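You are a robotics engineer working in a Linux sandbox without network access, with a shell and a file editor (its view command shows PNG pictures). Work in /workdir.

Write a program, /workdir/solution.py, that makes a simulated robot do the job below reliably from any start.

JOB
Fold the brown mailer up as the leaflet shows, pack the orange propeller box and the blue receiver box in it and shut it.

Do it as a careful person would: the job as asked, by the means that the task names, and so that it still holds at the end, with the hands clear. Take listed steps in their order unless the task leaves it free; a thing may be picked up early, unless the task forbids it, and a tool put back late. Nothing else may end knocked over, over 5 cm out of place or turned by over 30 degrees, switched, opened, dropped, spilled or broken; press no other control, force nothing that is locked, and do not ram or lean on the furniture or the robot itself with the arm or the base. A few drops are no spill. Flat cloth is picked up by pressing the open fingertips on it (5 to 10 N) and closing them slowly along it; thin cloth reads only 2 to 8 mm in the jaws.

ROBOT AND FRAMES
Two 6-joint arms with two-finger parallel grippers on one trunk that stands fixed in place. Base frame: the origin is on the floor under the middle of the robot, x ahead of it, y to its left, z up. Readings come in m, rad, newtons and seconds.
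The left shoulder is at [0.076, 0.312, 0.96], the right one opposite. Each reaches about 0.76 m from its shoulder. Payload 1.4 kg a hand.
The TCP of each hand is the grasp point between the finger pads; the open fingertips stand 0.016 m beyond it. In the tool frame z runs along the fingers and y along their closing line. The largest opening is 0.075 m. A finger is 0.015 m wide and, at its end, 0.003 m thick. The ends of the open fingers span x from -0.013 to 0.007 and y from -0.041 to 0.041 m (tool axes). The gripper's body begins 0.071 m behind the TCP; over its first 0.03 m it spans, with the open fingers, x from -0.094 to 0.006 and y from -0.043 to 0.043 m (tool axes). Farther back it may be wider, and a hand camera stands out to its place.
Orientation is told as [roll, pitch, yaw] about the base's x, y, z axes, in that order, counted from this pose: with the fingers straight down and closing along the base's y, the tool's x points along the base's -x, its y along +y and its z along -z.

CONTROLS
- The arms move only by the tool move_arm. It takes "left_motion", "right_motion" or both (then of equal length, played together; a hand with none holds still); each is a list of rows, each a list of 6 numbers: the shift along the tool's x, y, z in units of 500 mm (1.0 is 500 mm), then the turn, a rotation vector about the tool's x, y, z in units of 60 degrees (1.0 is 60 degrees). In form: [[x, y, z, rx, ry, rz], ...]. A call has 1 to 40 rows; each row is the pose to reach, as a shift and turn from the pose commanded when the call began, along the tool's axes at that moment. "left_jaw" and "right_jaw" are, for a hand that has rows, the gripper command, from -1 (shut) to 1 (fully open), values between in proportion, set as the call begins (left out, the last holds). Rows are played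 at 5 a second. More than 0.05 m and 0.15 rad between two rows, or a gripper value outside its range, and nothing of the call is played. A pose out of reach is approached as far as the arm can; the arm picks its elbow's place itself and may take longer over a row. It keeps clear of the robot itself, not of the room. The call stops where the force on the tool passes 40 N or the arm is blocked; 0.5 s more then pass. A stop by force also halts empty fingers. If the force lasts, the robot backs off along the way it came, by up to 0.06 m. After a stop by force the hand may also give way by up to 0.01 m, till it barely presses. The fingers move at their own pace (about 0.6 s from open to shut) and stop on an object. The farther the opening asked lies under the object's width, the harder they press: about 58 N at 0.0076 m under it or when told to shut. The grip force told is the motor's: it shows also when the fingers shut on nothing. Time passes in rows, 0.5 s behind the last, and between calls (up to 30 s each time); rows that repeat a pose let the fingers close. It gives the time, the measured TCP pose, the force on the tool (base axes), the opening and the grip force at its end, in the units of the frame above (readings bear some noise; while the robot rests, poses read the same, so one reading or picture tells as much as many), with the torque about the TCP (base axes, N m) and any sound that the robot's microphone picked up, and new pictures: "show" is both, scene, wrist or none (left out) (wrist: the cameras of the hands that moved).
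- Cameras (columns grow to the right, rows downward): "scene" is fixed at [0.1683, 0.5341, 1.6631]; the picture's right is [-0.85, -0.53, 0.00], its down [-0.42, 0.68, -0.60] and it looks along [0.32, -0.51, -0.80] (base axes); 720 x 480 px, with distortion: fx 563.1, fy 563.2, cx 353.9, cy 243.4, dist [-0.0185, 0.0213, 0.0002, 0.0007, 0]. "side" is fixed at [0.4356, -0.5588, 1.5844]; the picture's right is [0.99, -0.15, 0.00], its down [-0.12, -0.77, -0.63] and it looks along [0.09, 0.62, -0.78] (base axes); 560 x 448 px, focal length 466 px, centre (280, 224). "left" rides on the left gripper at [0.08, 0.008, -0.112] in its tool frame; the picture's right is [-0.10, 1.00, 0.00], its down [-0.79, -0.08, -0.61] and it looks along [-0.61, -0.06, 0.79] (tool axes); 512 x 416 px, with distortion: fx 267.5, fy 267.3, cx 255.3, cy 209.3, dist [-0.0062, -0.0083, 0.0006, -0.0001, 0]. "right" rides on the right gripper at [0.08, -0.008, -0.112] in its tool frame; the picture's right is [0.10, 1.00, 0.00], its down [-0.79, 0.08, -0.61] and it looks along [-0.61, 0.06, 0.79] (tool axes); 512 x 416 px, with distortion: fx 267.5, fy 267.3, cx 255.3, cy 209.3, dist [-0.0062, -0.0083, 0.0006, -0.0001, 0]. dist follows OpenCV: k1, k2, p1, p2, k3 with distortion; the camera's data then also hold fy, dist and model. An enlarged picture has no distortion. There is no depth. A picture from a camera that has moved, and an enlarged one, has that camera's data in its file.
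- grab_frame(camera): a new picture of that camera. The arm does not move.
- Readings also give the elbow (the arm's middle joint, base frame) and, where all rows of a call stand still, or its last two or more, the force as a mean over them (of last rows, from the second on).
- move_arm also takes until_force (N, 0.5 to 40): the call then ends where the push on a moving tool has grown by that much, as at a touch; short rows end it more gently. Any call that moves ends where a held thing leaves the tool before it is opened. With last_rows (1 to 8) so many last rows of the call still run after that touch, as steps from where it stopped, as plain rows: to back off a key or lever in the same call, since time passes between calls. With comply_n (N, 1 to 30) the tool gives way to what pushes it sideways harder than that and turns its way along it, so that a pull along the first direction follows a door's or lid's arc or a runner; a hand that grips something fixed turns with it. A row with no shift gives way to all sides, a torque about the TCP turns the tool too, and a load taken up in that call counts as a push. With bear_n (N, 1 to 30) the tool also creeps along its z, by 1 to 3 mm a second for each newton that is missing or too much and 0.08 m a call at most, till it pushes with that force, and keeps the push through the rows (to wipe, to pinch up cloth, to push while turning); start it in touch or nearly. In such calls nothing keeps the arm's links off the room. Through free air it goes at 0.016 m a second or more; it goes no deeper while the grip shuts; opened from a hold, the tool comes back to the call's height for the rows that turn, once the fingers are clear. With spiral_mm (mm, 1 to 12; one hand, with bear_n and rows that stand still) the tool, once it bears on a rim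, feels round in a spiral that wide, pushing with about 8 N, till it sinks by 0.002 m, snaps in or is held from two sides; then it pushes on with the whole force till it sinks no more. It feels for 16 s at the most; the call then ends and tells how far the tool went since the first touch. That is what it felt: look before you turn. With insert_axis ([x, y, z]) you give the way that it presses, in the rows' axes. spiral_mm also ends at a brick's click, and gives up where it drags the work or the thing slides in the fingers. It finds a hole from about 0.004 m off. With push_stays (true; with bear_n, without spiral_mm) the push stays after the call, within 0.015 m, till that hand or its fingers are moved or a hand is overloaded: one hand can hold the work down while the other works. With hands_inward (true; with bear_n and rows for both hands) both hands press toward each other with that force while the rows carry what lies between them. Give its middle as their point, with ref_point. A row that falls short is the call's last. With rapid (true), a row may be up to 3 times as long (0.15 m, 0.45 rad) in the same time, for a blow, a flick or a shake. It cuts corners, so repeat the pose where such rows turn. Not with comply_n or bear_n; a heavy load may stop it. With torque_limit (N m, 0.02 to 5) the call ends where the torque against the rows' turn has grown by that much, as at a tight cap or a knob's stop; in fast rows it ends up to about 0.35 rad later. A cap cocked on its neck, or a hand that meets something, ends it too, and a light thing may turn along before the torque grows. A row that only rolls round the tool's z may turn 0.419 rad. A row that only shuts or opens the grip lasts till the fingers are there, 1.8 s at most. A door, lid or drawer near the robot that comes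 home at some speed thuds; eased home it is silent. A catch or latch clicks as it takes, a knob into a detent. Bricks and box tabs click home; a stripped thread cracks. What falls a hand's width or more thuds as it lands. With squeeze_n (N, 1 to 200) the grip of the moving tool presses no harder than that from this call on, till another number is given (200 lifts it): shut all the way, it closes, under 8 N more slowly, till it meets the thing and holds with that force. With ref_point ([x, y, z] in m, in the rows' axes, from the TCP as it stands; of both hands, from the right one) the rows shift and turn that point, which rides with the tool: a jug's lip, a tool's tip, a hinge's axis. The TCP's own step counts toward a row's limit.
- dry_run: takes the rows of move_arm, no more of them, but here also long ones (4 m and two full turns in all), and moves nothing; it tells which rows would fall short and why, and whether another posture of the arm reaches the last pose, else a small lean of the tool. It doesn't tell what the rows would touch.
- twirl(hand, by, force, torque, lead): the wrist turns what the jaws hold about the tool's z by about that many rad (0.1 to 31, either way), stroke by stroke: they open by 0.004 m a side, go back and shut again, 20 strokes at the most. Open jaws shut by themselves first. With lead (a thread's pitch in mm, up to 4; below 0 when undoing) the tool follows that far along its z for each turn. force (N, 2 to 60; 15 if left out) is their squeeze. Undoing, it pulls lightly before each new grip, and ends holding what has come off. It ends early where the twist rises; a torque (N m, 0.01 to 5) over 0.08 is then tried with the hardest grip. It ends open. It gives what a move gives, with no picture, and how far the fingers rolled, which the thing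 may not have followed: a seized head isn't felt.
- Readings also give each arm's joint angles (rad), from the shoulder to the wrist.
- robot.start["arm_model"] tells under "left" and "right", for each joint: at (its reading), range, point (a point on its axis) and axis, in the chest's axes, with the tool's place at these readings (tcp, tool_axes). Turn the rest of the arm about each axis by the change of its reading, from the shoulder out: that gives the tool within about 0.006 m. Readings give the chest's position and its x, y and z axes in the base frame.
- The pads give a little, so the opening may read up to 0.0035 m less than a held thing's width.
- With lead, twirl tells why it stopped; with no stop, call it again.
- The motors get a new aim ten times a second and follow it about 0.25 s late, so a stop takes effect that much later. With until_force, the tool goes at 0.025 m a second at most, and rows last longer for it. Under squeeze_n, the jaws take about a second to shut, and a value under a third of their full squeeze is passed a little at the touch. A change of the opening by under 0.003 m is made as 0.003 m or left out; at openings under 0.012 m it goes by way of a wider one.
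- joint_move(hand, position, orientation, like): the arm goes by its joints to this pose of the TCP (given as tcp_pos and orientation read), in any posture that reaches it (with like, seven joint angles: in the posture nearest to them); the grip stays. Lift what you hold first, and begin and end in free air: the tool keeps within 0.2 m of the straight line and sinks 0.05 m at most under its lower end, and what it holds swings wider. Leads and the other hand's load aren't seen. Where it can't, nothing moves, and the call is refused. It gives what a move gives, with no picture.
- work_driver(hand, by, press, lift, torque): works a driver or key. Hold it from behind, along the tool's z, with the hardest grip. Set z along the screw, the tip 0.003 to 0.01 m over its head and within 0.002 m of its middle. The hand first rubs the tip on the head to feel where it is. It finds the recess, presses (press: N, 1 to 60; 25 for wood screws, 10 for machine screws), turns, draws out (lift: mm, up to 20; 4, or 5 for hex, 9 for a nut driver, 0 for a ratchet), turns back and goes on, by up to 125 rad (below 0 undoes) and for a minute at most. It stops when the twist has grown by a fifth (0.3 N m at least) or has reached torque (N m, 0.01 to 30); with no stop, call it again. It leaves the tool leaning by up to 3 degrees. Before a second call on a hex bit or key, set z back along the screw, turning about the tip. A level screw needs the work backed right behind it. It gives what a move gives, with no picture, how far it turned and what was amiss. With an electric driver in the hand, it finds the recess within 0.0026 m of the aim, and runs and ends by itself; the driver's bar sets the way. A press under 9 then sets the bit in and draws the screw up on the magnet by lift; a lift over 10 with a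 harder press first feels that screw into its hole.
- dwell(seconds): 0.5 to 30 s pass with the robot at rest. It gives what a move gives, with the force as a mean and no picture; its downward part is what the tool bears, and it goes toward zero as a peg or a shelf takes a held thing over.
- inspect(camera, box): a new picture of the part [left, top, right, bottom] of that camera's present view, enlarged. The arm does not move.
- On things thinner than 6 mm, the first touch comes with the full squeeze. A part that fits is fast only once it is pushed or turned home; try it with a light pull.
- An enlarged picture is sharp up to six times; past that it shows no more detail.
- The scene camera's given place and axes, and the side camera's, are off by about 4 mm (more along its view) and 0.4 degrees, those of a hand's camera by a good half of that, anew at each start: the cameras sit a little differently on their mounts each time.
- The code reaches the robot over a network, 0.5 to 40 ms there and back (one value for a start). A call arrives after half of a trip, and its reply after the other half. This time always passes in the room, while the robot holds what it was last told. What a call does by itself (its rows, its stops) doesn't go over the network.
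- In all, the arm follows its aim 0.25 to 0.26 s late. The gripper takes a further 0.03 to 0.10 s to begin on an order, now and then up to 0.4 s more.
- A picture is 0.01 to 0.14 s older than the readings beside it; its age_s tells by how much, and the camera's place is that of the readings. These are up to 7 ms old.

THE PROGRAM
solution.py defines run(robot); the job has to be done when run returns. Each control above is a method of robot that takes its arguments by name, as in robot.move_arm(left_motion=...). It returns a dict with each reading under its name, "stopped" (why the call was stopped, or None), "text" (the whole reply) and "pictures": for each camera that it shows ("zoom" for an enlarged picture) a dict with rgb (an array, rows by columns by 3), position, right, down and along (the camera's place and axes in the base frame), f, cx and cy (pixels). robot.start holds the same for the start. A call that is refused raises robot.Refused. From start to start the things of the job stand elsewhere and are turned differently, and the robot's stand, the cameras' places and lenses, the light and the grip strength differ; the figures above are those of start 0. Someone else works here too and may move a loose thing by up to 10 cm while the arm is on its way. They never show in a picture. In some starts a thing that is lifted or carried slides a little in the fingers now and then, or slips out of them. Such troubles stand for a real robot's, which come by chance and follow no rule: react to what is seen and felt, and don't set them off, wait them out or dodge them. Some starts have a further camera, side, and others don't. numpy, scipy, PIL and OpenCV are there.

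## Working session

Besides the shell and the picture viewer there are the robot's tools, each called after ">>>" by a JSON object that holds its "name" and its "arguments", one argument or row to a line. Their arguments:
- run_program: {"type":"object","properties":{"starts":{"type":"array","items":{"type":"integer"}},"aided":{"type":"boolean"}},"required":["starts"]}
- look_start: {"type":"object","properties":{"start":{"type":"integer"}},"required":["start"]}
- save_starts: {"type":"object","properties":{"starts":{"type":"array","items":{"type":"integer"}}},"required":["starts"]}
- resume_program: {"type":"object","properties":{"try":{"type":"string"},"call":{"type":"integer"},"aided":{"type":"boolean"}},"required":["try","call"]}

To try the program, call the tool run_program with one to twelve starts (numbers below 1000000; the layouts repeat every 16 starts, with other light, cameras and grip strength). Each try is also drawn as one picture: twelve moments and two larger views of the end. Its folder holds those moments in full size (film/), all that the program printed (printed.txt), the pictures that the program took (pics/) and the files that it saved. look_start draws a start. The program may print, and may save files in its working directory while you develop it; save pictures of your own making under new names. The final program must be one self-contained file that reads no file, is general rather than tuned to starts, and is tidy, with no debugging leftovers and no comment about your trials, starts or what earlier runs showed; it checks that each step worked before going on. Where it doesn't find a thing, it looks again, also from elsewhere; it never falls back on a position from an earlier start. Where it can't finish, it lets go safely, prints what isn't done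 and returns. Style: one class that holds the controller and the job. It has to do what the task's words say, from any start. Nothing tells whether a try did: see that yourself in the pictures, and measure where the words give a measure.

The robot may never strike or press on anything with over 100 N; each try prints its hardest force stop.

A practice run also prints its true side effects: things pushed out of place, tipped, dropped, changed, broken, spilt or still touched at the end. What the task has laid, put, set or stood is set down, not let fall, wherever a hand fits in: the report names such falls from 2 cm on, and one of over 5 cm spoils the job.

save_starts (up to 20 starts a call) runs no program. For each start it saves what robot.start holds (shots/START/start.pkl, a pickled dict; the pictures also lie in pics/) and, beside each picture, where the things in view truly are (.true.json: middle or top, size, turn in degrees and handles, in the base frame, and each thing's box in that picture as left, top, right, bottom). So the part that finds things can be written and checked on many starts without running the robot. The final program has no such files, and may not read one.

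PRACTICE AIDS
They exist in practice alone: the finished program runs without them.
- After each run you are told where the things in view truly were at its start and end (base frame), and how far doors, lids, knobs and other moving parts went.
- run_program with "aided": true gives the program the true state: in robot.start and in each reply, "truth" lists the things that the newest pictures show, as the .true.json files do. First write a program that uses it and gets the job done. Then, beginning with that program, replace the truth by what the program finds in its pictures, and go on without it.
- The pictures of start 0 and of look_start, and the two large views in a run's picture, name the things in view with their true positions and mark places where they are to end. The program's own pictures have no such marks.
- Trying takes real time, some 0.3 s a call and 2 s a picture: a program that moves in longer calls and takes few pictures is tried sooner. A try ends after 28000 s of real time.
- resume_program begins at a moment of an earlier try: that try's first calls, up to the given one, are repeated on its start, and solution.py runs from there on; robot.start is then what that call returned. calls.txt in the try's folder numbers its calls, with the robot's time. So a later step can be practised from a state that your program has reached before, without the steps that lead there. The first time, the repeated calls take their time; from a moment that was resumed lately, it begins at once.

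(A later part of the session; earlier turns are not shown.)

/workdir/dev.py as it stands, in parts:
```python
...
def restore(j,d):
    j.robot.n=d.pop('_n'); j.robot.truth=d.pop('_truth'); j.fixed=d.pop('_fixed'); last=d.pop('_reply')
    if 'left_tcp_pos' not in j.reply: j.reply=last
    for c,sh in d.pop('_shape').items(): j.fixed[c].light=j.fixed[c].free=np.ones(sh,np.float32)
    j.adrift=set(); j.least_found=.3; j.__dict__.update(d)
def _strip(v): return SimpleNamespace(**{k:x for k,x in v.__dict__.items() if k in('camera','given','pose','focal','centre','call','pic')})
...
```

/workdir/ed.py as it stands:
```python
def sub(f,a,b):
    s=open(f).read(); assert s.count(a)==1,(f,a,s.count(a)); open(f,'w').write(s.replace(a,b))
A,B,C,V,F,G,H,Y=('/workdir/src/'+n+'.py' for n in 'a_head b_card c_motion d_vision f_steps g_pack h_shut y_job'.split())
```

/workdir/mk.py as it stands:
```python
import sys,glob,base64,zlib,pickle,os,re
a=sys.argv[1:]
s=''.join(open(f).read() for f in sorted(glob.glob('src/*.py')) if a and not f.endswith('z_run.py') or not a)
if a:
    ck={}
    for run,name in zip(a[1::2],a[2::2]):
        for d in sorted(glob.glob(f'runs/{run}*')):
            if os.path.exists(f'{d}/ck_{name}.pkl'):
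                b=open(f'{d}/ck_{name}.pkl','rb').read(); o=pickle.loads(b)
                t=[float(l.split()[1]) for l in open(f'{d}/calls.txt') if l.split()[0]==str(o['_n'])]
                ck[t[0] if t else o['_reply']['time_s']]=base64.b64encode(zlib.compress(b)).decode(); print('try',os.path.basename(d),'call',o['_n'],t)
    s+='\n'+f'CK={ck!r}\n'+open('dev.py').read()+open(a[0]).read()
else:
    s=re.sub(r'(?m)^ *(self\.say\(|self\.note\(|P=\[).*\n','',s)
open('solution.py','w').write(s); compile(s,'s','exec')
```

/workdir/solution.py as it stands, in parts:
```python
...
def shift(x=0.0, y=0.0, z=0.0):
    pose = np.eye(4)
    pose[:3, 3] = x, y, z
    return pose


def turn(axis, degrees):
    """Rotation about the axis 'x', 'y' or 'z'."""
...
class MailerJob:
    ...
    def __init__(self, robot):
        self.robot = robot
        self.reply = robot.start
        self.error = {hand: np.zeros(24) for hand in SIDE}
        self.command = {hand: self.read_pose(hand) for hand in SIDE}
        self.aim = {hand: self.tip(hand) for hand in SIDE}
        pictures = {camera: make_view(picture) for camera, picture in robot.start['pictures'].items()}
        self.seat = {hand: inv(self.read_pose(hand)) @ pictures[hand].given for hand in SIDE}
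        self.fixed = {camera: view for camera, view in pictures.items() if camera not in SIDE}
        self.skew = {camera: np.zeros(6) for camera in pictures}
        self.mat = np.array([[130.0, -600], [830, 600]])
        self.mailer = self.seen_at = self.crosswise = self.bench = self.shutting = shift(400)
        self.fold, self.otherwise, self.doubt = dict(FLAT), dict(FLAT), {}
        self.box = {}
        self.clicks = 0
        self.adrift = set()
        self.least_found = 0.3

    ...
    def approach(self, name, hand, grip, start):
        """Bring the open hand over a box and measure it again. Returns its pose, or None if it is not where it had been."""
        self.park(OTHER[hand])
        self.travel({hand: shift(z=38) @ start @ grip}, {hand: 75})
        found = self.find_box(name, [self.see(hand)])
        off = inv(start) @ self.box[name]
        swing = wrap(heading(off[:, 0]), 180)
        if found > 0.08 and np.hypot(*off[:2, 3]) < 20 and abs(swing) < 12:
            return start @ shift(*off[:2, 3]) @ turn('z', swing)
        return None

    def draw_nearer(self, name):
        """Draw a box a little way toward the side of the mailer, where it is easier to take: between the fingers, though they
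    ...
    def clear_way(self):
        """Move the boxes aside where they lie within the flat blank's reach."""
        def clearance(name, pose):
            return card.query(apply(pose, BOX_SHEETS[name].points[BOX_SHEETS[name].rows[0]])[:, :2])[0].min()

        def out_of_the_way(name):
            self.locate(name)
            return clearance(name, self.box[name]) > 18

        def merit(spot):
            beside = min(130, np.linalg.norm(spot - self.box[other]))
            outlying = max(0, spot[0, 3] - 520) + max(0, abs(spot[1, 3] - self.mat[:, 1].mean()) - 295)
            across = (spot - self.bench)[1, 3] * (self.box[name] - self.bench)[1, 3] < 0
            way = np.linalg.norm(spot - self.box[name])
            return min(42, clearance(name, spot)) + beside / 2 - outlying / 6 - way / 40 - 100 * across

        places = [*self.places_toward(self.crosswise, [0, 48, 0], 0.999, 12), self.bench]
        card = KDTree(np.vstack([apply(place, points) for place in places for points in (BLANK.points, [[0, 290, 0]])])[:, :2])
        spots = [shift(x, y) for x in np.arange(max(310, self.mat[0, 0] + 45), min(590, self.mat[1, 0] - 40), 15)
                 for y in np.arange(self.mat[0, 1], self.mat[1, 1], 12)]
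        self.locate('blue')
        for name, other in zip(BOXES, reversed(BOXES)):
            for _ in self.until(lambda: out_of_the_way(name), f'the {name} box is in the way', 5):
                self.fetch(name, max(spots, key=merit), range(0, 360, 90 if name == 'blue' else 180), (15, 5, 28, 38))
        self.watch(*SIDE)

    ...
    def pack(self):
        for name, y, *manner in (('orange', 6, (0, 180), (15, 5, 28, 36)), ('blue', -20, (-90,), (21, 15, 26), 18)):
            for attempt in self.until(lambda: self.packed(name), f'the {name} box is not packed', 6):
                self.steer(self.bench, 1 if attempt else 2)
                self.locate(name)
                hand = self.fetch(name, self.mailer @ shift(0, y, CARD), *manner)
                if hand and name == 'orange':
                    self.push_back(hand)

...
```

View /workdir/v/a.png

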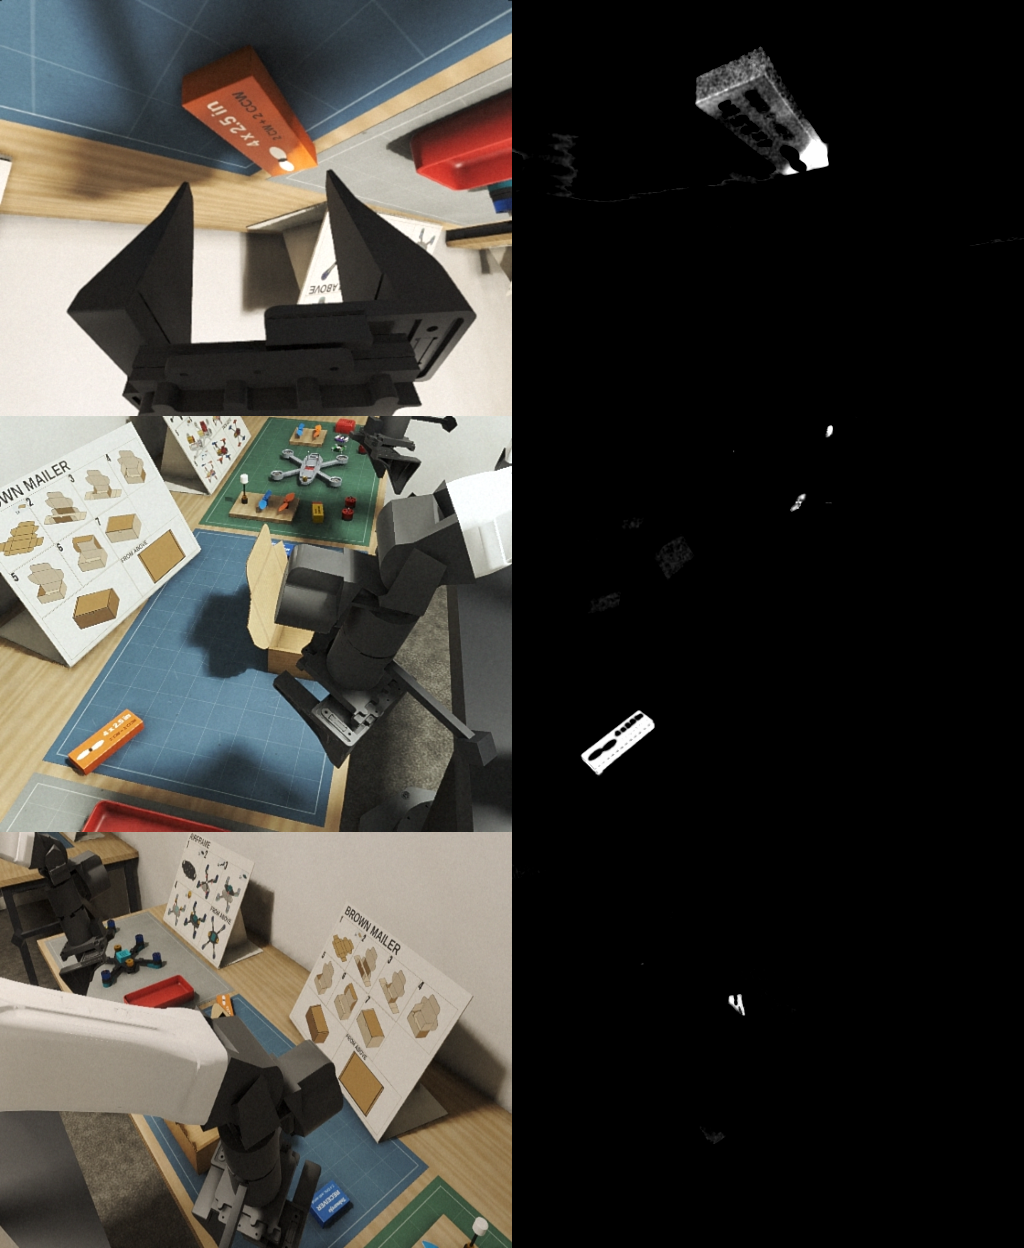

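```bash
cd /workdir && cat > /tmp/e.py <<'EOF'
from ed import *
sub(G,'''"""Bring the open hand over a box and measure it again. Returns its pose, or None if it is not where it had been."""''',
'''"""Bring the open hand over a box and measure it again. Returns its pose, or None if it is not where it had been.
        Sheen can hide it from this camera: if the others have found it anew where it was missed, they are trusted."""''')
sub(G,'''            return start @ shift(*off[:2, 3]) @ turn('z', swing)
        return None
''','''            return start @ shift(*off[:2, 3]) @ turn('z', swing)
        missed_before, self.missed_at = np.linalg.norm(start[:3, 3] - self.missed_at) < 10, start[:3, 3]
        return start if missed_before else None
''')
sub(C,"        self.box = {}\n","        self.box, self.missed_at = {}, np.zeros(3)\n")
sub(Y,"f'the {name} box is not packed', 6)","f'the {name} box is not packed', 8)")
sub(Y,"f'the {name} box is in the way', 5)","f'the {name} box is in the way', 7)")
EOF
PYTHONPATH=. python /tmp/e.py && sed -i 's/j.adrift=set(); j.least_found=.3;/j.adrift=set(); j.least_found=.3; j.missed_at=np.zeros(3);/' dev.py && python mk.py && python lint.py && awk 'length>132' solution.py | wc -l && diff final_108.py solution.py; cp solution.py final_109.py; cp -r src old/src_109
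```

```text
unused def __init__
0
349c349
<         self.box = {}
---
>         self.box, self.missed_at = {}, np.zeros(3)
1271c1271,1272
<         """Bring the open hand over a box and measure it again. Returns its pose, or None if it is not where it had been."""
---
>         """Bring the open hand over a box and measure it again. Returns its pose, or None if it is not where it had been.
>         Sheen can hide it from this camera: if the others have found it anew where it was missed, they are trusted."""
1279c1280,1281
<         return None
---
>         missed_before, self.missed_at = np.linalg.norm(start[:3, 3] - self.missed_at) < 10, start[:3, 3]
>         return start if missed_before else None
1492c1494
<             for _ in self.until(lambda: out_of_the_way(name), f'the {name} box is in the way', 5):
---
>             for _ in self.until(lambda: out_of_the_way(name), f'the {name} box is in the way', 7):
1569c1571
<             for attempt in self.until(lambda: self.packed(name), f'the {name} box is not packed', 6):
---
>             for attempt in self.until(lambda: self.packed(name), f'the {name} box is not packed', 8):
```

>>> {"name": "run_program", "arguments": {
  "starts": [159,175,170,172,173,174,160,161,162,163,164,166]
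}}

```text
start 159: the program ran to its end; ended at 1330 s after 693 calls; force stops 0; side effects: none; picture: runs/109_start159/film.png
truly, at the start (base frame, m): brown mailer middle [0.451, 0.067, 0.741], turned -89.0 degrees; orange propeller box middle [0.656, 0.296, 0.748], turned -115.0 degrees; brown mailer inside top [0.455, 0.067, 0.742], turned -89.0 degrees; blue receiver box middle [0.52, -0.239, 0.748], turned 134.0 degrees; brown mailer left front ear middle [0.371, 0.171, 0.741], turned to -0.0 degrees (shut 90.0, open 0.0); brown mailer left wall top middle [0.448, 0.212, 0.741], turned to -0.0 degrees (shut 90.0, open 0.0); brown mailer left outer wall middle [0.448, 0.181, 0.741], turned to -0.0 degrees (shut 90.0, open 0.0); brown mailer left inner wall middle [0.447, 0.242, 0.741], turned to -0.0 degrees (shut 90.0, open 0.0); brown mailer front wall middle [0.372, 0.065, 0.741], turned to 0.0 degrees (shut 90.0, open 0.0); brown mailer left back ear middle [0.526, 0.174, 0.741], turned to 0.0 degrees (shut 90.0, open 0.0); brown mailer right front ear middle [0.375, -0.04, 0.741], turned to -0.0 degrees (shut 90.0, open 0.0); brown mailer back wall middle [0.531, 0.069, 0.741], turned to -0.0 degrees (shut 90.0, open 0.0); brown mailer right wall top middle [0.454, -0.078, 0.741], turned to -0.0 degrees (shut 90.0, open 0.0); brown mailer right outer wall middle [0.453, -0.048, 0.741], turned to -0.0 degrees (shut 90.0, open 0.0); brown mailer right inner wall middle [0.455, -0.108, 0.741], turned to -0.0 degrees (shut 90.0, open 0.0); brown mailer left lid wing middle [0.608, 0.169, 0.741], turned to 0.0 degrees (shut 90.0, open 0.0)
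truly, at the end (base frame, m): brown mailer middle [0.409, -0.026, 0.741], turned -93.0 degrees; orange propeller box middle [0.439, -0.026, 0.75], turned 88.0 degrees; blue receiver box middle [0.397, -0.023, 0.75], turned 88.0 degrees; quadcopter motor middle [0.384, -0.47, 0.754], turned 30.0 degrees; yellow flight battery middle [0.459, -0.465, 0.75], turned -78.0 degrees; brown mailer right wall top middle [0.405, -0.109, 0.798], turned to 89.4 degrees (shut 90.0, open 0.0); brown mailer right front ear middle [0.376, -0.108, 0.768], turned to 89.4 degrees (shut 90.0, open 0.0); quadcopter motor middle [0.384, -0.535, 0.754], turned -50.0 degrees; brown mailer right outer wall middle [0.405, -0.112, 0.77], turned to 89.5 degrees (shut 90.0, open 0.0); brown mailer right inner wall middle [0.406, -0.106, 0.77], turned to 89.9 degrees (shut 90.0, open 0.0); brown mailer right lid wing middle [0.406, -0.102, 0.775], turned to 91.4 degrees (shut 90.0, open 0.0); scrap tray middle [0.519, 0.445, 0.755], turned -90.0 degrees; orange propeller middle [0.539, -0.465, 0.768], turned -95.0 degrees; brown mailer left wall top middle [0.413, 0.058, 0.798], turned to 88.1 degrees (shut 90.0, open 0.0); brown mailer left front ear middle [0.384, 0.059, 0.768], turned to 89.4 degrees (shut 90.0, open 0.0); brown mailer left outer wall middle [0.413, 0.06, 0.77], turned to 89.5 degrees (shut 90.0, open 0.0)
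truly, parts that move: brown mailer left front ear turns from 90 (shut) to 0 (open) degrees: -0 at the start, -17.6 to 147.3 on the way, 89.4 at the end; brown mailer left wall top turns from 90 (shut) to 0 (open) degrees: -0 at the start, -1.5 to 90.8 on the way, 88.1 at the end; brown mailer left outer wall turns from 90 (shut) to 0 (open) degrees: -0 at the start, -0.2 to 91.9 on the way, 89.5 at the end; brown mailer left inner wall turns from 90 (shut) to 0 (open) degrees: -0 at the start, -0.1 to 108.4 on the way, 91.1 at the end; brown mailer front wall turns from 90 (shut) to 0 (open) degrees: 0 at the start, 0 to 145.7 on the way, 89.4 at the end; brown mailer left back ear turns from 90 (shut) to 0 (open) degrees: 0 at the start, -17.6 to 139.3 on the way, 89.5 at the end; brown mailer right front ear turns from 90 (shut) to 0 (open) degrees: -0 at the start, -17.6 to 149.7 on the way, 89.4 at the end; brown mailer back wall turns from 90 (shut) to 0 (open) degrees: -0 at the start, -0.2 to 148.5 on the way, 90.9 at the end

start 175: the program ran to its end; ended at 1493 s after 808 calls; force stops 0; side effects: none; picture: runs/109_start175/film.png
truly, at the start (base frame, m): brown mailer middle [0.451, 0.067, 0.741], turned -89.0 degrees; orange propeller box middle [0.656, 0.296, 0.748], turned -115.0 degrees; brown mailer inside top [0.455, 0.067, 0.742], turned -89.0 degrees; blue receiver box middle [0.52, -0.239, 0.748], turned 134.0 degrees; brown mailer right front ear middle [0.375, -0.04, 0.741], turned to -0.0 degrees (shut 90.0, open 0.0); brown mailer right wall top middle [0.454, -0.078, 0.741], turned to -0.0 degrees (shut 90.0, open 0.0); brown mailer right inner wall middle [0.455, -0.108, 0.741], turned to -0.0 degrees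 (shut 90.0, open 0.0); brown mailer right outer wall middle [0.453, -0.048, 0.741], turned to -0.0 degrees (shut 90.0, open 0.0); brown mailer front wall middle [0.372, 0.065, 0.741], turned to 0.0 degrees (shut 90.0, open 0.0); brown mailer left front ear middle [0.371, 0.171, 0.741], turned to -0.0 degrees (shut 90.0, open 0.0); brown mailer right back ear middle [0.531, -0.037, 0.741], turned to 0.0 degrees (shut 90.0, open 0.0); brown mailer left outer wall middle [0.448, 0.181, 0.741], turned to -0.0 degrees (shut 90.0, open 0.0); brown mailer left wall top middle [0.448, 0.212, 0.741], turned to -0.0 degrees (shut 90.0, open 0.0); brown mailer left inner wall middle [0.447, 0.242, 0.741], turned to -0.0 degrees (shut 90.0, open 0.0); brown mailer back wall middle [0.531, 0.069, 0.741], turned to -0.0 degrees (shut 90.0, open 0.0); brown mailer right lid wing middle [0.612, -0.028, 0.741], turned to 0.0 degrees (shut 90.0, open 0.0)
truly, at the end (base frame, m): brown mailer middle [0.409, -0.02, 0.741], turned -94.0 degrees; orange propeller box middle [0.438, -0.026, 0.75], turned 86.0 degrees; brown mailer inside top [0.413, -0.02, 0.742], turned -94.0 degrees; blue receiver box middle [0.396, -0.018, 0.75], turned 86.0 degrees; quadcopter motor middle [0.384, -0.47, 0.754], turned 30.0 degrees; yellow flight battery middle [0.459, -0.465, 0.75], turned -78.0 degrees; brown mailer right wall top middle [0.403, -0.103, 0.798], turned to 89.0 degrees (shut 90.0, open 0.0); quadcopter motor middle [0.384, -0.535, 0.754], turned -50.0 degrees; brown mailer right outer wall middle [0.403, -0.106, 0.77], turned to 89.5 degrees (shut 90.0, open 0.0); brown mailer right inner wall middle [0.403, -0.101, 0.77], turned to 90.3 degrees (shut 90.0, open 0.0); brown mailer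 right lid wing middle [0.403, -0.097, 0.775], turned to 91.8 degrees (shut 90.0, open 0.0); scrap tray middle [0.519, 0.445, 0.755], turned -90.0 degrees; brown mailer left wall top middle [0.415, 0.064, 0.798], turned to 87.7 degrees (shut 90.0, open 0.0); orange propeller middle [0.539, -0.465, 0.768], turned -95.0 degrees; brown mailer left front ear middle [0.386, 0.066, 0.768], turned to 89.4 degrees (shut 90.0, open 0.0); brown mailer left outer wall middle [0.415, 0.066, 0.77], turned to 89.5 degrees (shut 90.0, open 0.0)
truly, parts that move: brown mailer right front ear turns from 90 (shut) to 0 (open) degrees: -0 at the start, -17.9 to 147.6 on the way, 89.4 at the end; brown mailer right wall top turns from 90 (shut) to 0 (open) degrees: -0 at the start, -1.3 to 103.5 on the way, 89 at the end; brown mailer right inner wall turns from 90 (shut) to 0 (open) degrees: -0 at the start, -0.2 to 97.3 on the way, 90.3 at the end; brown mailer right outer wall turns from 90 (shut) to 0 (open) degrees: -0 at the start, -0.2 to 91.5 on the way, 89.5 at the end; brown mailer front wall turns from 90 (shut) to 0 (open) degrees: 0 at the start, 0 to 145.8 on the way, 89.4 at the end; brown mailer left front ear turns from 90 (shut) to 0 (open) degrees: -0 at the start, -17.9 to 148.8 on the way, 89.4 at the end; brown mailer right back ear turns from 90 (shut) to 0 (open) degrees: 0 at the start, -21.5 to 142.6 on the way, 89.4 at the end; brown mailer left outer wall turns from 90 (shut) to 0 (open) degrees: -0 at the start, -0.3 to 92.5 on the way, 89.5 at the end

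start 170: the program ran to its end; ended at 1361 s after 747 calls; force stops 0; side effects: none; picture: runs/109_start170/film.png
truly, at the start (base frame, m): brown mailer middle [0.472, -0.019, 0.741], turned -93.0 degrees; orange propeller box middle [0.538, 0.252, 0.748], turned 76.0 degrees; brown mailer inside top [0.476, -0.019, 0.742], turned -93.0 degrees; blue receiver box middle [0.565, -0.236, 0.748], turned -60.0 degrees; quadcopter motor middle [0.384, -0.485, 0.754], turned -50.0 degrees; quadcopter motor middle [0.384, -0.42, 0.754], turned 30.0 degrees; yellow flight battery middle [0.459, -0.415, 0.75], turned -78.0 degrees; orange propeller middle [0.539, -0.415, 0.768], turned -95.0 degrees; quadcopter frame middle [0.519, -0.656, 0.76], turned -90.0 degrees; blue propeller middle [0.594, -0.415, 0.768], turned -92.0 degrees; long peg board middle [0.594, -0.415, 0.755], turned -90.0 degrees; scrap tray middle [0.519, 0.495, 0.755], turned -90.0 degrees; white aerial middle [0.649, -0.415, 0.79], turned -90.0 degrees; arm middle [0.456, 0.705, 0.763], turned -140.0 degrees; green motor board middle [0.459, -0.84, 0.745], turned -15.0 degrees; gold thumb nut middle [0.509, 0.696, 0.768], turned -90.0 degrees
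truly, at the end (base frame, m): brown mailer middle [0.417, -0.02, 0.741], turned -92.0 degrees; brown mailer inside top [0.421, -0.021, 0.742], turned -92.0 degrees; quadcopter motor middle [0.384, -0.42, 0.754], turned 30.0 degrees; quadcopter motor middle [0.384, -0.485, 0.754], turned -50.0 degrees; yellow flight battery middle [0.459, -0.415, 0.75], turned -78.0 degrees; brown mailer right wall top middle [0.414, -0.104, 0.798], turned to 88.5 degrees (shut 90.0, open 0.0); brown mailer right outer wall middle [0.414, -0.106, 0.77], turned to 89.5 degrees (shut 90.0, open 0.0); brown mailer right inner wall middle [0.414, -0.101, 0.77], turned to 90.7 degrees (shut 90.0, open 0.0); brown mailer right lid wing middle [0.414, -0.098, 0.775], turned to 89.0 degrees (shut 90.0, open 0.0); orange propeller middle [0.539, -0.415, 0.768], turned -95.0 degrees; brown mailer left wall top middle [0.42, 0.063, 0.798], turned to 88.9 degrees (shut 90.0, open 0.0); scrap tray middle [0.519, 0.495, 0.755], turned -90.0 degrees; brown mailer left front ear middle [0.39, 0.064, 0.768], turned to 89.4 degrees (shut 90.0, open 0.0); brown mailer left outer wall middle [0.42, 0.066, 0.77], turned to 89.5 degrees (shut 90.0, open 0.0); brown mailer left lid wing middle [0.419, 0.057, 0.775], turned to 91.1 degrees (shut 90.0, open 0.0); blue propeller middle [0.594, -0.415, 0.768], turned -92.0 degrees
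truly, parts that move: brown mailer right inner wall turns from 90 (shut) to 0 (open) degrees: -0 at the start, -0 to 107.8 on the way, 90.7 at the end; brown mailer right front ear turns from 90 (shut) to 0 (open) degrees: -0 at the start, -9.3 to 151.2 on the way, 89.4 at the end; brown mailer right wall top turns from 90 (shut) to 0 (open) degrees: -0 at the start, -0.2 to 103.5 on the way, 88.5 at the end; brown mailer left inner wall turns from 90 (shut) to 0 (open) degrees: -0 at the start, -0.7 to 107.7 on the way, 90.4 at the end; brown mailer left front ear turns from 90 (shut) to 0 (open) degrees: -0 at the start, -9.3 to 149.2 on the way, 89.4 at the end; brown mailer right outer wall turns from 90 (shut) to 0 (open) degrees: -0 at the start, -0.2 to 91 on the way, 89.5 at the end; brown mailer left wall top turns from 90 (shut) to 0 (open) degrees: -0 at the start, -0.8 to 92.1 on the way, 88.9 at the end; brown mailer left back ear turns from 90 (shut) to 0 (open) degrees: 0 at the start, -17.6 to 139.7 on the way, 89.5 at the end

start 172: the program ran to its end; ended at 1309 s after 696 calls; force stops 0; side effects: none; picture: runs/109_start172/film.png
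truly, at the start (base frame, m): brown mailer middle [0.35, 0.031, 0.741], turned -78.0 degrees; orange propeller box middle [0.374, 0.308, 0.748], turned 120.0 degrees; brown mailer inside top [0.353, 0.031, 0.742], turned -78.0 degrees; blue receiver box middle [0.541, -0.143, 0.748], turned -100.0 degrees; brown mailer left inner wall middle [0.313, 0.202, 0.741], turned to -0.0 degrees (shut 90.0, open 0.0); brown mailer left wall top middle [0.32, 0.173, 0.741], turned to -0.0 degrees (shut 90.0, open 0.0); brown mailer left outer wall middle [0.326, 0.143, 0.741], turned to -0.0 degrees (shut 90.0, open 0.0); brown mailer left back ear middle [0.404, 0.15, 0.741], turned to 0.0 degrees (shut 90.0, open 0.0); brown mailer left front ear middle [0.252, 0.118, 0.741], turned to -0.0 degrees (shut 90.0, open 0.0); quadcopter motor middle [0.284, -0.42, 0.754], turned 30.0 degrees; quadcopter motor middle [0.284, -0.485, 0.754], turned -50.0 degrees; yellow flight battery middle [0.359, -0.415, 0.75], turned -78.0 degrees; brown mailer left lid wing middle [0.485, 0.16, 0.741], turned to 0.0 degrees (shut 90.0, open 0.0); orange propeller middle [0.439, -0.415, 0.768], turned -95.0 degrees; brown mailer back wall middle [0.427, 0.047, 0.741], turned to -0.0 degrees (shut 90.0, open 0.0); brown mailer front wall middle [0.272, 0.014, 0.741], turned to 0.0 degrees (shut 90.0, open 0.0)
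truly, at the end (base frame, m): brown mailer middle [0.414, -0.025, 0.741], turned -95.0 degrees; orange propeller box middle [0.443, -0.026, 0.75], turned 85.0 degrees; brown mailer inside top [0.418, -0.025, 0.742], turned -95.0 degrees; blue receiver box middle [0.401, -0.021, 0.75], turned -94.0 degrees; quadcopter motor middle [0.284, -0.42, 0.754], turned 30.0 degrees; yellow flight battery middle [0.359, -0.415, 0.75], turned -78.0 degrees; orange propeller middle [0.439, -0.415, 0.768], turned -95.0 degrees; blue propeller middle [0.494, -0.415, 0.768], turned -92.0 degrees; scrap tray middle [0.419, 0.495, 0.755], turned -90.0 degrees; long peg board middle [0.494, -0.415, 0.755], turned -90.0 degrees; brown mailer right wall top middle [0.407, -0.108, 0.798], turned to 88.0 degrees (shut 90.0, open 0.0); white aerial middle [0.549, -0.415, 0.79], turned -90.0 degrees; brown mailer right outer wall middle [0.407, -0.11, 0.77], turned to 89.5 degrees (shut 90.0, open 0.0); brown mailer right inner wall middle [0.407, -0.105, 0.77], turned to 91.2 degrees (shut 90.0, open 0.0); brown mailer right lid wing middle [0.407, -0.1, 0.775], turned to 94.9 degrees (shut 90.0, open 0.0); brown mailer left wall top middle [0.42, 0.059, 0.798], turned to 89.7 degrees (shut 90.0, open 0.0)
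truly, parts that move: brown mailer left inner wall turns from 90 (shut) to 0 (open) degrees: -0 at the start, -0.4 to 105 on the way, 89.6 at the end; brown mailer left wall top turns from 90 (shut) to 0 (open) degrees: -0 at the start, -2.2 to 92.6 on the way, 89.7 at the end; brown mailer left outer wall turns from 90 (shut) to 0 (open) degrees: -0 at the start, -0.5 to 92.3 on the way, 89.5 at the end; brown mailer left back ear turns from 90 (shut) to 0 (open) degrees: 0 at the start, -16.2 to 142.5 on the way, 89.5 at the end; brown mailer left front ear turns from 90 (shut) to 0 (open) degrees: -0 at the start, -18.9 to 147.7 on the way, 89.4 at the end; brown mailer left lid wing turns from 90 (shut) to 0 (open) degrees: 0 at the start, 0 to 155.9 on the way, 92.6 at the end; brown mailer back wall turns from 90 (shut) to 0 (open) degrees: -0 at the start, -0.2 to 148.2 on the way, 91.1 at the end; brown mailer front wall turns from 90 (shut) to 0 (open) degrees: 0 at the start, 0 to 146.1 on the way, 89.3 at the end

start 173: the program ran to its end; ended at 358 s after 167 calls; force stops 0; side effects: none; picture: runs/109_start173/film.png
truly, at the start (base frame, m): brown mailer middle [0.464, -0.135, 0.741], turned -177.0 degrees; orange propeller box middle [0.356, 0.14, 0.748], turned -14.0 degrees; brown mailer inside top [0.464, -0.139, 0.742], turned -177.0 degrees; blue receiver box middle [0.31, -0.366, 0.748], turned 97.0 degrees; brown mailer right front ear middle [0.355, -0.062, 0.741], turned to -0.0 degrees (shut 90.0, open 0.0); brown mailer right back ear middle [0.362, -0.217, 0.741], turned to 0.0 degrees (shut 90.0, open 0.0); brown mailer right inner wall middle [0.289, -0.143, 0.741], turned to -0.0 degrees (shut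 90.0, open 0.0); brown mailer right lid wing middle [0.373, -0.298, 0.741], turned to 0.0 degrees (shut 90.0, open 0.0); brown mailer right wall top middle [0.319, -0.142, 0.741], turned to -0.0 degrees (shut 90.0, open 0.0); brown mailer right outer wall middle [0.349, -0.14, 0.741], turned to -0.0 degrees (shut 90.0, open 0.0); brown mailer front wall middle [0.46, -0.056, 0.741], turned to 0.0 degrees (shut 90.0, open 0.0); brown mailer back wall middle [0.468, -0.214, 0.741], turned to -0.0 degrees (shut 90.0, open 0.0); brown mailer lid middle [0.471, -0.292, 0.741], turned to -0.0 degrees (shut 90.0, open 0.0); brown mailer tuck flap middle [0.475, -0.368, 0.741], turned to -0.0 degrees (shut 90.0, open 0.0); brown mailer left back ear middle [0.573, -0.207, 0.741], turned to 0.0 degrees (shut 90.0, open 0.0); brown mailer left lid wing middle [0.57, -0.289, 0.741], turned to 0.0 degrees (shut 90.0, open 0.0)
truly, at the end (base frame, m): brown mailer middle [0.464, -0.135, 0.741], turned -177.0 degrees; orange propeller box middle [0.356, 0.14, 0.748], turned -14.0 degrees; brown mailer inside top [0.464, -0.139, 0.742], turned -177.0 degrees; blue receiver box middle [0.31, -0.366, 0.748], turned 97.0 degrees; brown mailer right lid wing middle [0.373, -0.298, 0.741], turned to 0.0 degrees (shut 90.0, open 0.0); scrap tray middle [0.419, 0.345, 0.755], turned -90.0 degrees; brown mailer right back ear middle [0.362, -0.217, 0.741], turned to 0.0 degrees (shut 90.0, open 0.0); brown mailer lid middle [0.471, -0.292, 0.741], turned to -0.0 degrees (shut 90.0, open 0.0); brown mailer tuck flap middle [0.475, -0.368, 0.741], turned to -0.0 degrees (shut 90.0, open 0.0); brown mailer right inner wall middle [0.289, -0.143, 0.741], turned to -0.0 degrees (shut 90.0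, open 0.0); brown mailer right wall top middle [0.319, -0.142, 0.741], turned to -0.0 degrees (shut 90.0, open 0.0); brown mailer right outer wall middle [0.349, -0.14, 0.741], turned to -0.0 degrees (shut 90.0, open 0.0); arm middle [0.356, 0.555, 0.763], turned -140.0 degrees; brown mailer back wall middle [0.468, -0.214, 0.741], turned to -0.0 degrees (shut 90.0, open 0.0); gold thumb nut middle [0.409, 0.546, 0.768], turned -90.0 degrees; quadcopter motor middle [0.284, -0.57, 0.754], turned 30.0 degrees
truly, parts that move: brown mailer right front ear turns from 90 (shut) to 0 (open) degrees: -0 at the start, -0 to -0 on the way, -0 at the end; brown mailer right back ear turns from 90 (shut) to 0 (open) degrees: 0 at the start, 0 to 0 on the way, 0 at the end; brown mailer right inner wall turns from 90 (shut) to 0 (open) degrees: -0 at the start, -0 to -0 on the way, -0 at the end; brown mailer right lid wing turns from 90 (shut) to 0 (open) degrees: 0 at the start, 0 to 0 on the way, 0 at the end; brown mailer right wall top turns from 90 (shut) to 0 (open) degrees: -0 at the start, -0 to -0 on the way, -0 at the end; brown mailer right outer wall turns from 90 (shut) to 0 (open) degrees: -0 at the start, -0 to -0 on the way, -0 at the end; brown mailer front wall turns from 90 (shut) to 0 (open) degrees: 0 at the start, 0 to 0 on the way, 0 at the end; brown mailer back wall turns from 90 (shut) to 0 (open) degrees: -0 at the start, -0 to -0 on the way, -0 at the end
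Stopped, as the cameras and the arms do not agree. Not done: finding the mailer, making room, the front wall, the back wall, the ears, the outer side walls, the inner side walls, packing, room for the tuck flap, the wings, the tuck flap, shutting the lid.

start 174: the program ran to its end; ended at 1543 s after 852 calls; force stops 1, the hardest at 40 N; side effects: none; picture: runs/109_start174/film.png
truly, at the start (base frame, m): brown mailer middle [0.47, -0.167, 0.741], turned -105.0 degrees; orange propeller box middle [0.652, 0.103, 0.748], turned 27.0 degrees; brown mailer inside top [0.474, -0.168, 0.742], turned -105.0 degrees; blue receiver box middle [0.472, -0.34, 0.75], turned 26.0 degrees; arm middle [0.456, 0.555, 0.763], turned -140.0 degrees; quadcopter motor middle [0.384, -0.57, 0.754], turned 30.0 degrees; quadcopter motor middle [0.384, -0.635, 0.754], turned -50.0 degrees; gold thumb nut middle [0.509, 0.546, 0.768], turned -90.0 degrees; scrap tray middle [0.519, 0.345, 0.755], turned -90.0 degrees; top deck middle [0.509, 0.6, 0.766], turned -90.0 degrees; yellow flight battery middle [0.459, -0.565, 0.75], turned -78.0 degrees; carbon bottom plate middle [0.509, 0.6, 0.754], turned -90.0 degrees; arm middle [0.562, 0.555, 0.763], turned -40.0 degrees; arm middle [0.456, 0.645, 0.763], turned 140.0 degrees; gold thumb nut middle [0.509, 0.654, 0.768], turned -90.0 degrees; orange propeller middle [0.539, -0.565, 0.768], turned -95.0 degrees
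truly, at the end (base frame, m): brown mailer middle [0.404, -0.074, 0.741], turned -91.0 degrees; orange propeller box middle [0.434, -0.073, 0.75], turned -91.0 degrees; brown mailer inside top [0.408, -0.074, 0.742], turned -91.0 degrees; blue receiver box middle [0.392, -0.074, 0.75], turned 89.0 degrees; brown mailer right wall top middle [0.401, -0.158, 0.798], turned to 90.2 degrees (shut 90.0, open 0.0); brown mailer right outer wall middle [0.401, -0.16, 0.77], turned to 89.5 degrees (shut 90.0, open 0.0); brown mailer right lid wing middle [0.401, -0.151, 0.775], turned to 90.2 degrees (shut 90.0, open 0.0); brown mailer right inner wall middle [0.402, -0.155, 0.77], turned to 89.0 degrees (shut 90.0, open 0.0); scrap tray middle [0.519, 0.345, 0.755], turned -90.0 degrees; arm middle [0.456, 0.555, 0.763], turned -140.0 degrees; brown mailer lid middle [0.404, -0.074, 0.796], turned to 91.3 degrees (shut 90.0, open 0.0); brown mailer front wall middle [0.352, -0.073, 0.769], turned to 89.3 degrees (shut 90.0, open 0.0); brown mailer tuck flap middle [0.354, -0.073, 0.768], turned to 88.2 degrees (shut 90.0, open 0.0); quadcopter motor middle [0.384, -0.57, 0.754], turned 30.0 degrees; yellow flight battery middle [0.459, -0.565, 0.75], turned -78.0 degrees; brown mailer back wall middle [0.454, -0.075, 0.77], turned to 91.1 degrees (shut 90.0, open 0.0)
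truly, parts that move: brown mailer right front ear turns from 90 (shut) to 0 (open) degrees: -0 at the start, -17 to 150.3 on the way, 89.4 at the end; brown mailer right inner wall turns from 90 (shut) to 0 (open) degrees: -0 at the start, -0.5 to 107.1 on the way, 89 at the end; brown mailer right wall top turns from 90 (shut) to 0 (open) degrees: 0 at the start, -0.1 to 103.6 on the way, 90.2 at the end; brown mailer right outer wall turns from 90 (shut) to 0 (open) degrees: -0 at the start, -0.2 to 91.2 on the way, 89.5 at the end; brown mailer front wall turns from 90 (shut) to 0 (open) degrees: -0 at the start, -0 to 145.5 on the way, 89.3 at the end; brown mailer right back ear turns from 90 (shut) to 0 (open) degrees: 0.5 at the start, -21.7 to 140.6 on the way, 89.4 at the end; brown mailer back wall turns from 90 (shut) to 0 (open) degrees: 0 at the start, -0.3 to 149.9 on the way, 91.1 at the end; brown mailer left inner wall turns from 90 (shut) to 0 (open) degrees: 0 at the start, -0.3 to 108.1 on the way, 84.6 at the end

start 160: the program ran to its end; ended at 354 s after 162 calls; force stops 0; side effects: none; picture: runs/109_start160/film.png
truly, at the start (base frame, m): brown mailer middle [0.483, 0.06, 0.741], turned -116.0 degrees; orange propeller box middle [0.571, 0.349, 0.748], turned -163.0 degrees; brown mailer inside top [0.487, 0.058, 0.742], turned -116.0 degrees; blue receiver box middle [0.527, -0.27, 0.748], turned 140.0 degrees; quadcopter motor middle [0.434, -0.485, 0.754], turned -50.0 degrees; quadcopter motor middle [0.434, -0.42, 0.754], turned 30.0 degrees; yellow flight battery middle [0.509, -0.415, 0.75], turned -78.0 degrees; orange propeller middle [0.589, -0.415, 0.768], turned -95.0 degrees; quadcopter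 frame middle [0.569, -0.656, 0.76], turned -90.0 degrees; blue propeller middle [0.644, -0.415, 0.768], turned -92.0 degrees; long peg board middle [0.644, -0.415, 0.755], turned -90.0 degrees; arm middle [0.506, 0.705, 0.763], turned -140.0 degrees; white aerial middle [0.699, -0.415, 0.79], turned -90.0 degrees; scrap tray middle [0.569, 0.495, 0.755], turned -90.0 degrees; green motor board middle [0.509, -0.84, 0.745], turned -15.0 degrees; gold thumb nut middle [0.559, 0.696, 0.768], turned -90.0 degrees
truly, at the end (base frame, m): brown mailer middle [0.483, 0.06, 0.741], turned -116.0 degrees; orange propeller box middle [0.571, 0.349, 0.748], turned -163.0 degrees; brown mailer inside top [0.487, 0.058, 0.742], turned -116.0 degrees; blue receiver box middle [0.527, -0.27, 0.748], turned 140.0 degrees; quadcopter motor middle [0.434, -0.42, 0.754], turned 30.0 degrees; quadcopter motor middle [0.434, -0.485, 0.754], turned -50.0 degrees; brown mailer left front ear middle [0.46, 0.189, 0.741], turned to -0.0 degrees (shut 90.0, open 0.0); yellow flight battery middle [0.509, -0.415, 0.75], turned -78.0 degrees; brown mailer front wall middle [0.412, 0.095, 0.741], turned to 0.0 degrees (shut 90.0, open 0.0); brown mailer right inner wall middle [0.406, -0.098, 0.741], turned to -0.0 degrees (shut 90.0, open 0.0); brown mailer left wall top middle [0.547, 0.19, 0.741], turned to -0.0 degrees (shut 90.0, open 0.0); brown mailer left inner wall middle [0.56, 0.217, 0.741], turned to -0.0 degrees (shut 90.0, open 0.0); orange propeller middle [0.589, -0.415, 0.768], turned -95.0 degrees; brown mailer left outer wall middle [0.533, 0.163, 0.741], turned to -0.0 degrees (shut 90.0, open 0.0); brown mailer right wall top middle [0.419, -0.071, 0.741], turned to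 -0.0 degrees (shut 90.0, open 0.0); scrap tray middle [0.569, 0.495, 0.755], turned -90.0 degrees
truly, parts that move: brown mailer left front ear turns from 90 (shut) to 0 (open) degrees: -0 at the start, -0 to -0 on the way, -0 at the end; brown mailer right inner wall turns from 90 (shut) to 0 (open) degrees: -0 at the start, -0 to -0 on the way, -0 at the end; brown mailer front wall turns from 90 (shut) to 0 (open) degrees: 0 at the start, 0 to 0 on the way, 0 at the end; brown mailer left inner wall turns from 90 (shut) to 0 (open) degrees: -0 at the start, -0 to -0 on the way, -0 at the end; brown mailer left wall top turns from 90 (shut) to 0 (open) degrees: -0 at the start, -0 to -0 on the way, -0 at the end; brown mailer right wall top turns from 90 (shut) to 0 (open) degrees: -0 at the start, -0 to -0 on the way, -0 at the end; brown mailer left outer wall turns from 90 (shut) to 0 (open) degrees: -0 at the start, -0 to -0 on the way, -0 at the end; brown mailer left back ear turns from 90 (shut) to 0 (open) degrees: 0 at the start, 0 to 0 on the way, 0 at the end
Stopped, as the cameras and the arms do not agree. Not done: finding the mailer, making room, the front wall, the back wall, the ears, the outer side walls, the inner side walls, packing, room for the tuck flap, the wings, the tuck flap, shutting the lid.

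start 161: the program ran to its end; ended at 1305 s after 705 calls; force stops 0; side effects: none; picture: runs/109_start161/film.png
truly, at the start (base frame, m): brown mailer middle [0.324, -0.042, 0.741], turned -89.0 degrees; orange propeller box middle [0.477, 0.257, 0.748], turned -166.0 degrees; brown mailer inside top [0.328, -0.042, 0.742], turned -89.0 degrees; blue receiver box middle [0.359, -0.35, 0.748], turned -15.0 degrees; scrap tray middle [0.419, 0.445, 0.755], turned -90.0 degrees; arm middle [0.356, 0.655, 0.763], turned -140.0 degrees; gold thumb nut middle [0.409, 0.646, 0.768], turned -90.0 degrees; arm middle [0.462, 0.656, 0.763], turned -40.0 degrees; brown mailer right outer wall middle [0.327, -0.156, 0.741], turned to -0.0 degrees (shut 90.0, open 0.0); brown mailer right front ear middle [0.249, -0.149, 0.741], turned to -0.0 degrees (shut 90.0, open 0.0); brown mailer right wall top middle [0.328, -0.187, 0.741], turned to -0.0 degrees (shut 90.0, open 0.0); top deck middle [0.409, 0.7, 0.766], turned -90.0 degrees; brown mailer right inner wall middle [0.328, -0.217, 0.741], turned to -0.0 degrees (shut 90.0, open 0.0); carbon bottom plate middle [0.409, 0.7, 0.754], turned -90.0 degrees; brown mailer right back ear middle [0.404, -0.146, 0.741], turned to 0.0 degrees (shut 90.0, open 0.0); brown mailer front wall middle [0.245, -0.044, 0.741], turned to 0.0 degrees (shut 90.0, open 0.0)
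truly, at the end (base frame, m): brown mailer middle [0.411, -0.028, 0.741], turned -92.0 degrees; orange propeller box middle [0.441, -0.03, 0.75], turned 87.0 degrees; brown mailer inside top [0.415, -0.028, 0.742], turned -92.0 degrees; blue receiver box middle [0.399, -0.027, 0.75], turned -93.0 degrees; quadcopter motor middle [0.284, -0.47, 0.754], turned 30.0 degrees; yellow flight battery middle [0.359, -0.465, 0.75], turned -78.0 degrees; scrap tray middle [0.419, 0.445, 0.755], turned -90.0 degrees; orange propeller middle [0.439, -0.465, 0.768], turned -95.0 degrees; quadcopter motor middle [0.284, -0.535, 0.754], turned -50.0 degrees; brown mailer right wall top middle [0.408, -0.112, 0.798], turned to 90.5 degrees (shut 90.0, open 0.0); blue propeller middle [0.494, -0.465, 0.768], turned -92.0 degrees; brown mailer right outer wall middle [0.408, -0.114, 0.77], turned to 89.5 degrees (shut 90.0, open 0.0); brown mailer right lid wing middle [0.408, -0.106, 0.775], turned to 89.0 degrees (shut 90.0, open 0.0); brown mailer right inner wall middle [0.408, -0.109, 0.77], turned to 88.7 degrees (shut 90.0, open 0.0); long peg board middle [0.494, -0.465, 0.755], turned -90.0 degrees; white aerial middle [0.549, -0.465, 0.79], turned -90.0 degrees
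truly, parts that move: brown mailer right outer wall turns from 90 (shut) to 0 (open) degrees: -0 at the start, -0.2 to 91 on the way, 89.5 at the end; brown mailer right front ear turns from 90 (shut) to 0 (open) degrees: -0 at the start, -10.7 to 149.7 on the way, 89.4 at the end; brown mailer right wall top turns from 90 (shut) to 0 (open) degrees: -0 at the start, -0.3 to 103.6 on the way, 90.5 at the end; brown mailer right inner wall turns from 90 (shut) to 0 (open) degrees: -0 at the start, -0.4 to 107.7 on the way, 88.7 at the end; brown mailer right back ear turns from 90 (shut) to 0 (open) degrees: 0 at the start, -21.6 to 139.9 on the way, 89.4 at the end; brown mailer front wall turns from 90 (shut) to 0 (open) degrees: 0 at the start, 0 to 143.1 on the way, 89.3 at the end; brown mailer left inner wall turns from 90 (shut) to 0 (open) degrees: -0 at the start, -0 to 108.3 on the way, 91.6 at the end; brown mailer left back ear turns from 90 (shut) to 0 (open) degrees: 0 at the start, -21.6 to 140.9 on the way, 89.5 at the end

start 162: the program ran to its end; ended at 1490 s after 809 calls; force stops 0; side effects: none; picture: runs/109_start162/film.png
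truly, at the start (base frame, m): brown mailer middle [0.392, -0.06, 0.741], turned -84.0 degrees; orange propeller box middle [0.579, 0.179, 0.748], turned 143.0 degrees; brown mailer inside top [0.396, -0.06, 0.742], turned -84.0 degrees; blue receiver box middle [0.53, -0.328, 0.748], turned -76.0 degrees; quadcopter motor middle [0.334, -0.57, 0.754], turned 30.0 degrees; quadcopter motor middle [0.334, -0.635, 0.754], turned -50.0 degrees; yellow flight battery middle [0.409, -0.565, 0.75], turned -78.0 degrees; orange propeller middle [0.489, -0.565, 0.768], turned -95.0 degrees; arm middle [0.406, 0.555, 0.763], turned -140.0 degrees; gold thumb nut middle [0.459, 0.546, 0.768], turned -90.0 degrees; scrap tray middle [0.469, 0.345, 0.755], turned -90.0 degrees; blue propeller middle [0.544, -0.565, 0.768], turned -92.0 degrees; long peg board middle [0.544, -0.565, 0.755], turned -90.0 degrees; top deck middle [0.459, 0.6, 0.766], turned -90.0 degrees; white aerial middle [0.599, -0.565, 0.79], turned -90.0 degrees; carbon bottom plate middle [0.459, 0.6, 0.754], turned -90.0 degrees
truly, at the end (base frame, m): brown mailer middle [0.409, -0.071, 0.741], turned -95.0 degrees; orange propeller box middle [0.437, -0.076, 0.75], turned 85.0 degrees; brown mailer inside top [0.413, -0.071, 0.742], turned -95.0 degrees; blue receiver box middle [0.387, -0.068, 0.75], turned -93.0 degrees; brown mailer right wall top middle [0.402, -0.154, 0.798], turned to 88.4 degrees (shut 90.0, open 0.0); scrap tray middle [0.469, 0.345, 0.755], turned -90.0 degrees; brown mailer right outer wall middle [0.402, -0.156, 0.77], turned to 89.5 degrees (shut 90.0, open 0.0); brown mailer right inner wall middle [0.402, -0.151, 0.77], turned to 90.8 degrees (shut 90.0, open 0.0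); brown mailer right lid wing middle [0.402, -0.147, 0.775], turned to 92.8 degrees (shut 90.0, open 0.0); arm middle [0.406, 0.555, 0.763], turned -140.0 degrees; quadcopter motor middle [0.334, -0.57, 0.754], turned 30.0 degrees; gold thumb nut middle [0.459, 0.546, 0.768], turned -90.0 degrees; brown mailer lid middle [0.409, -0.071, 0.796], turned to 91.3 degrees (shut 90.0, open 0.0); brown mailer front wall middle [0.357, -0.067, 0.769], turned to 89.4 degrees (shut 90.0, open 0.0); yellow flight battery middle [0.409, -0.565, 0.75], turned -78.0 degrees; brown mailer tuck flap middle [0.36, -0.067, 0.768], turned to 88.2 degrees (shut 90.0, open 0.0)
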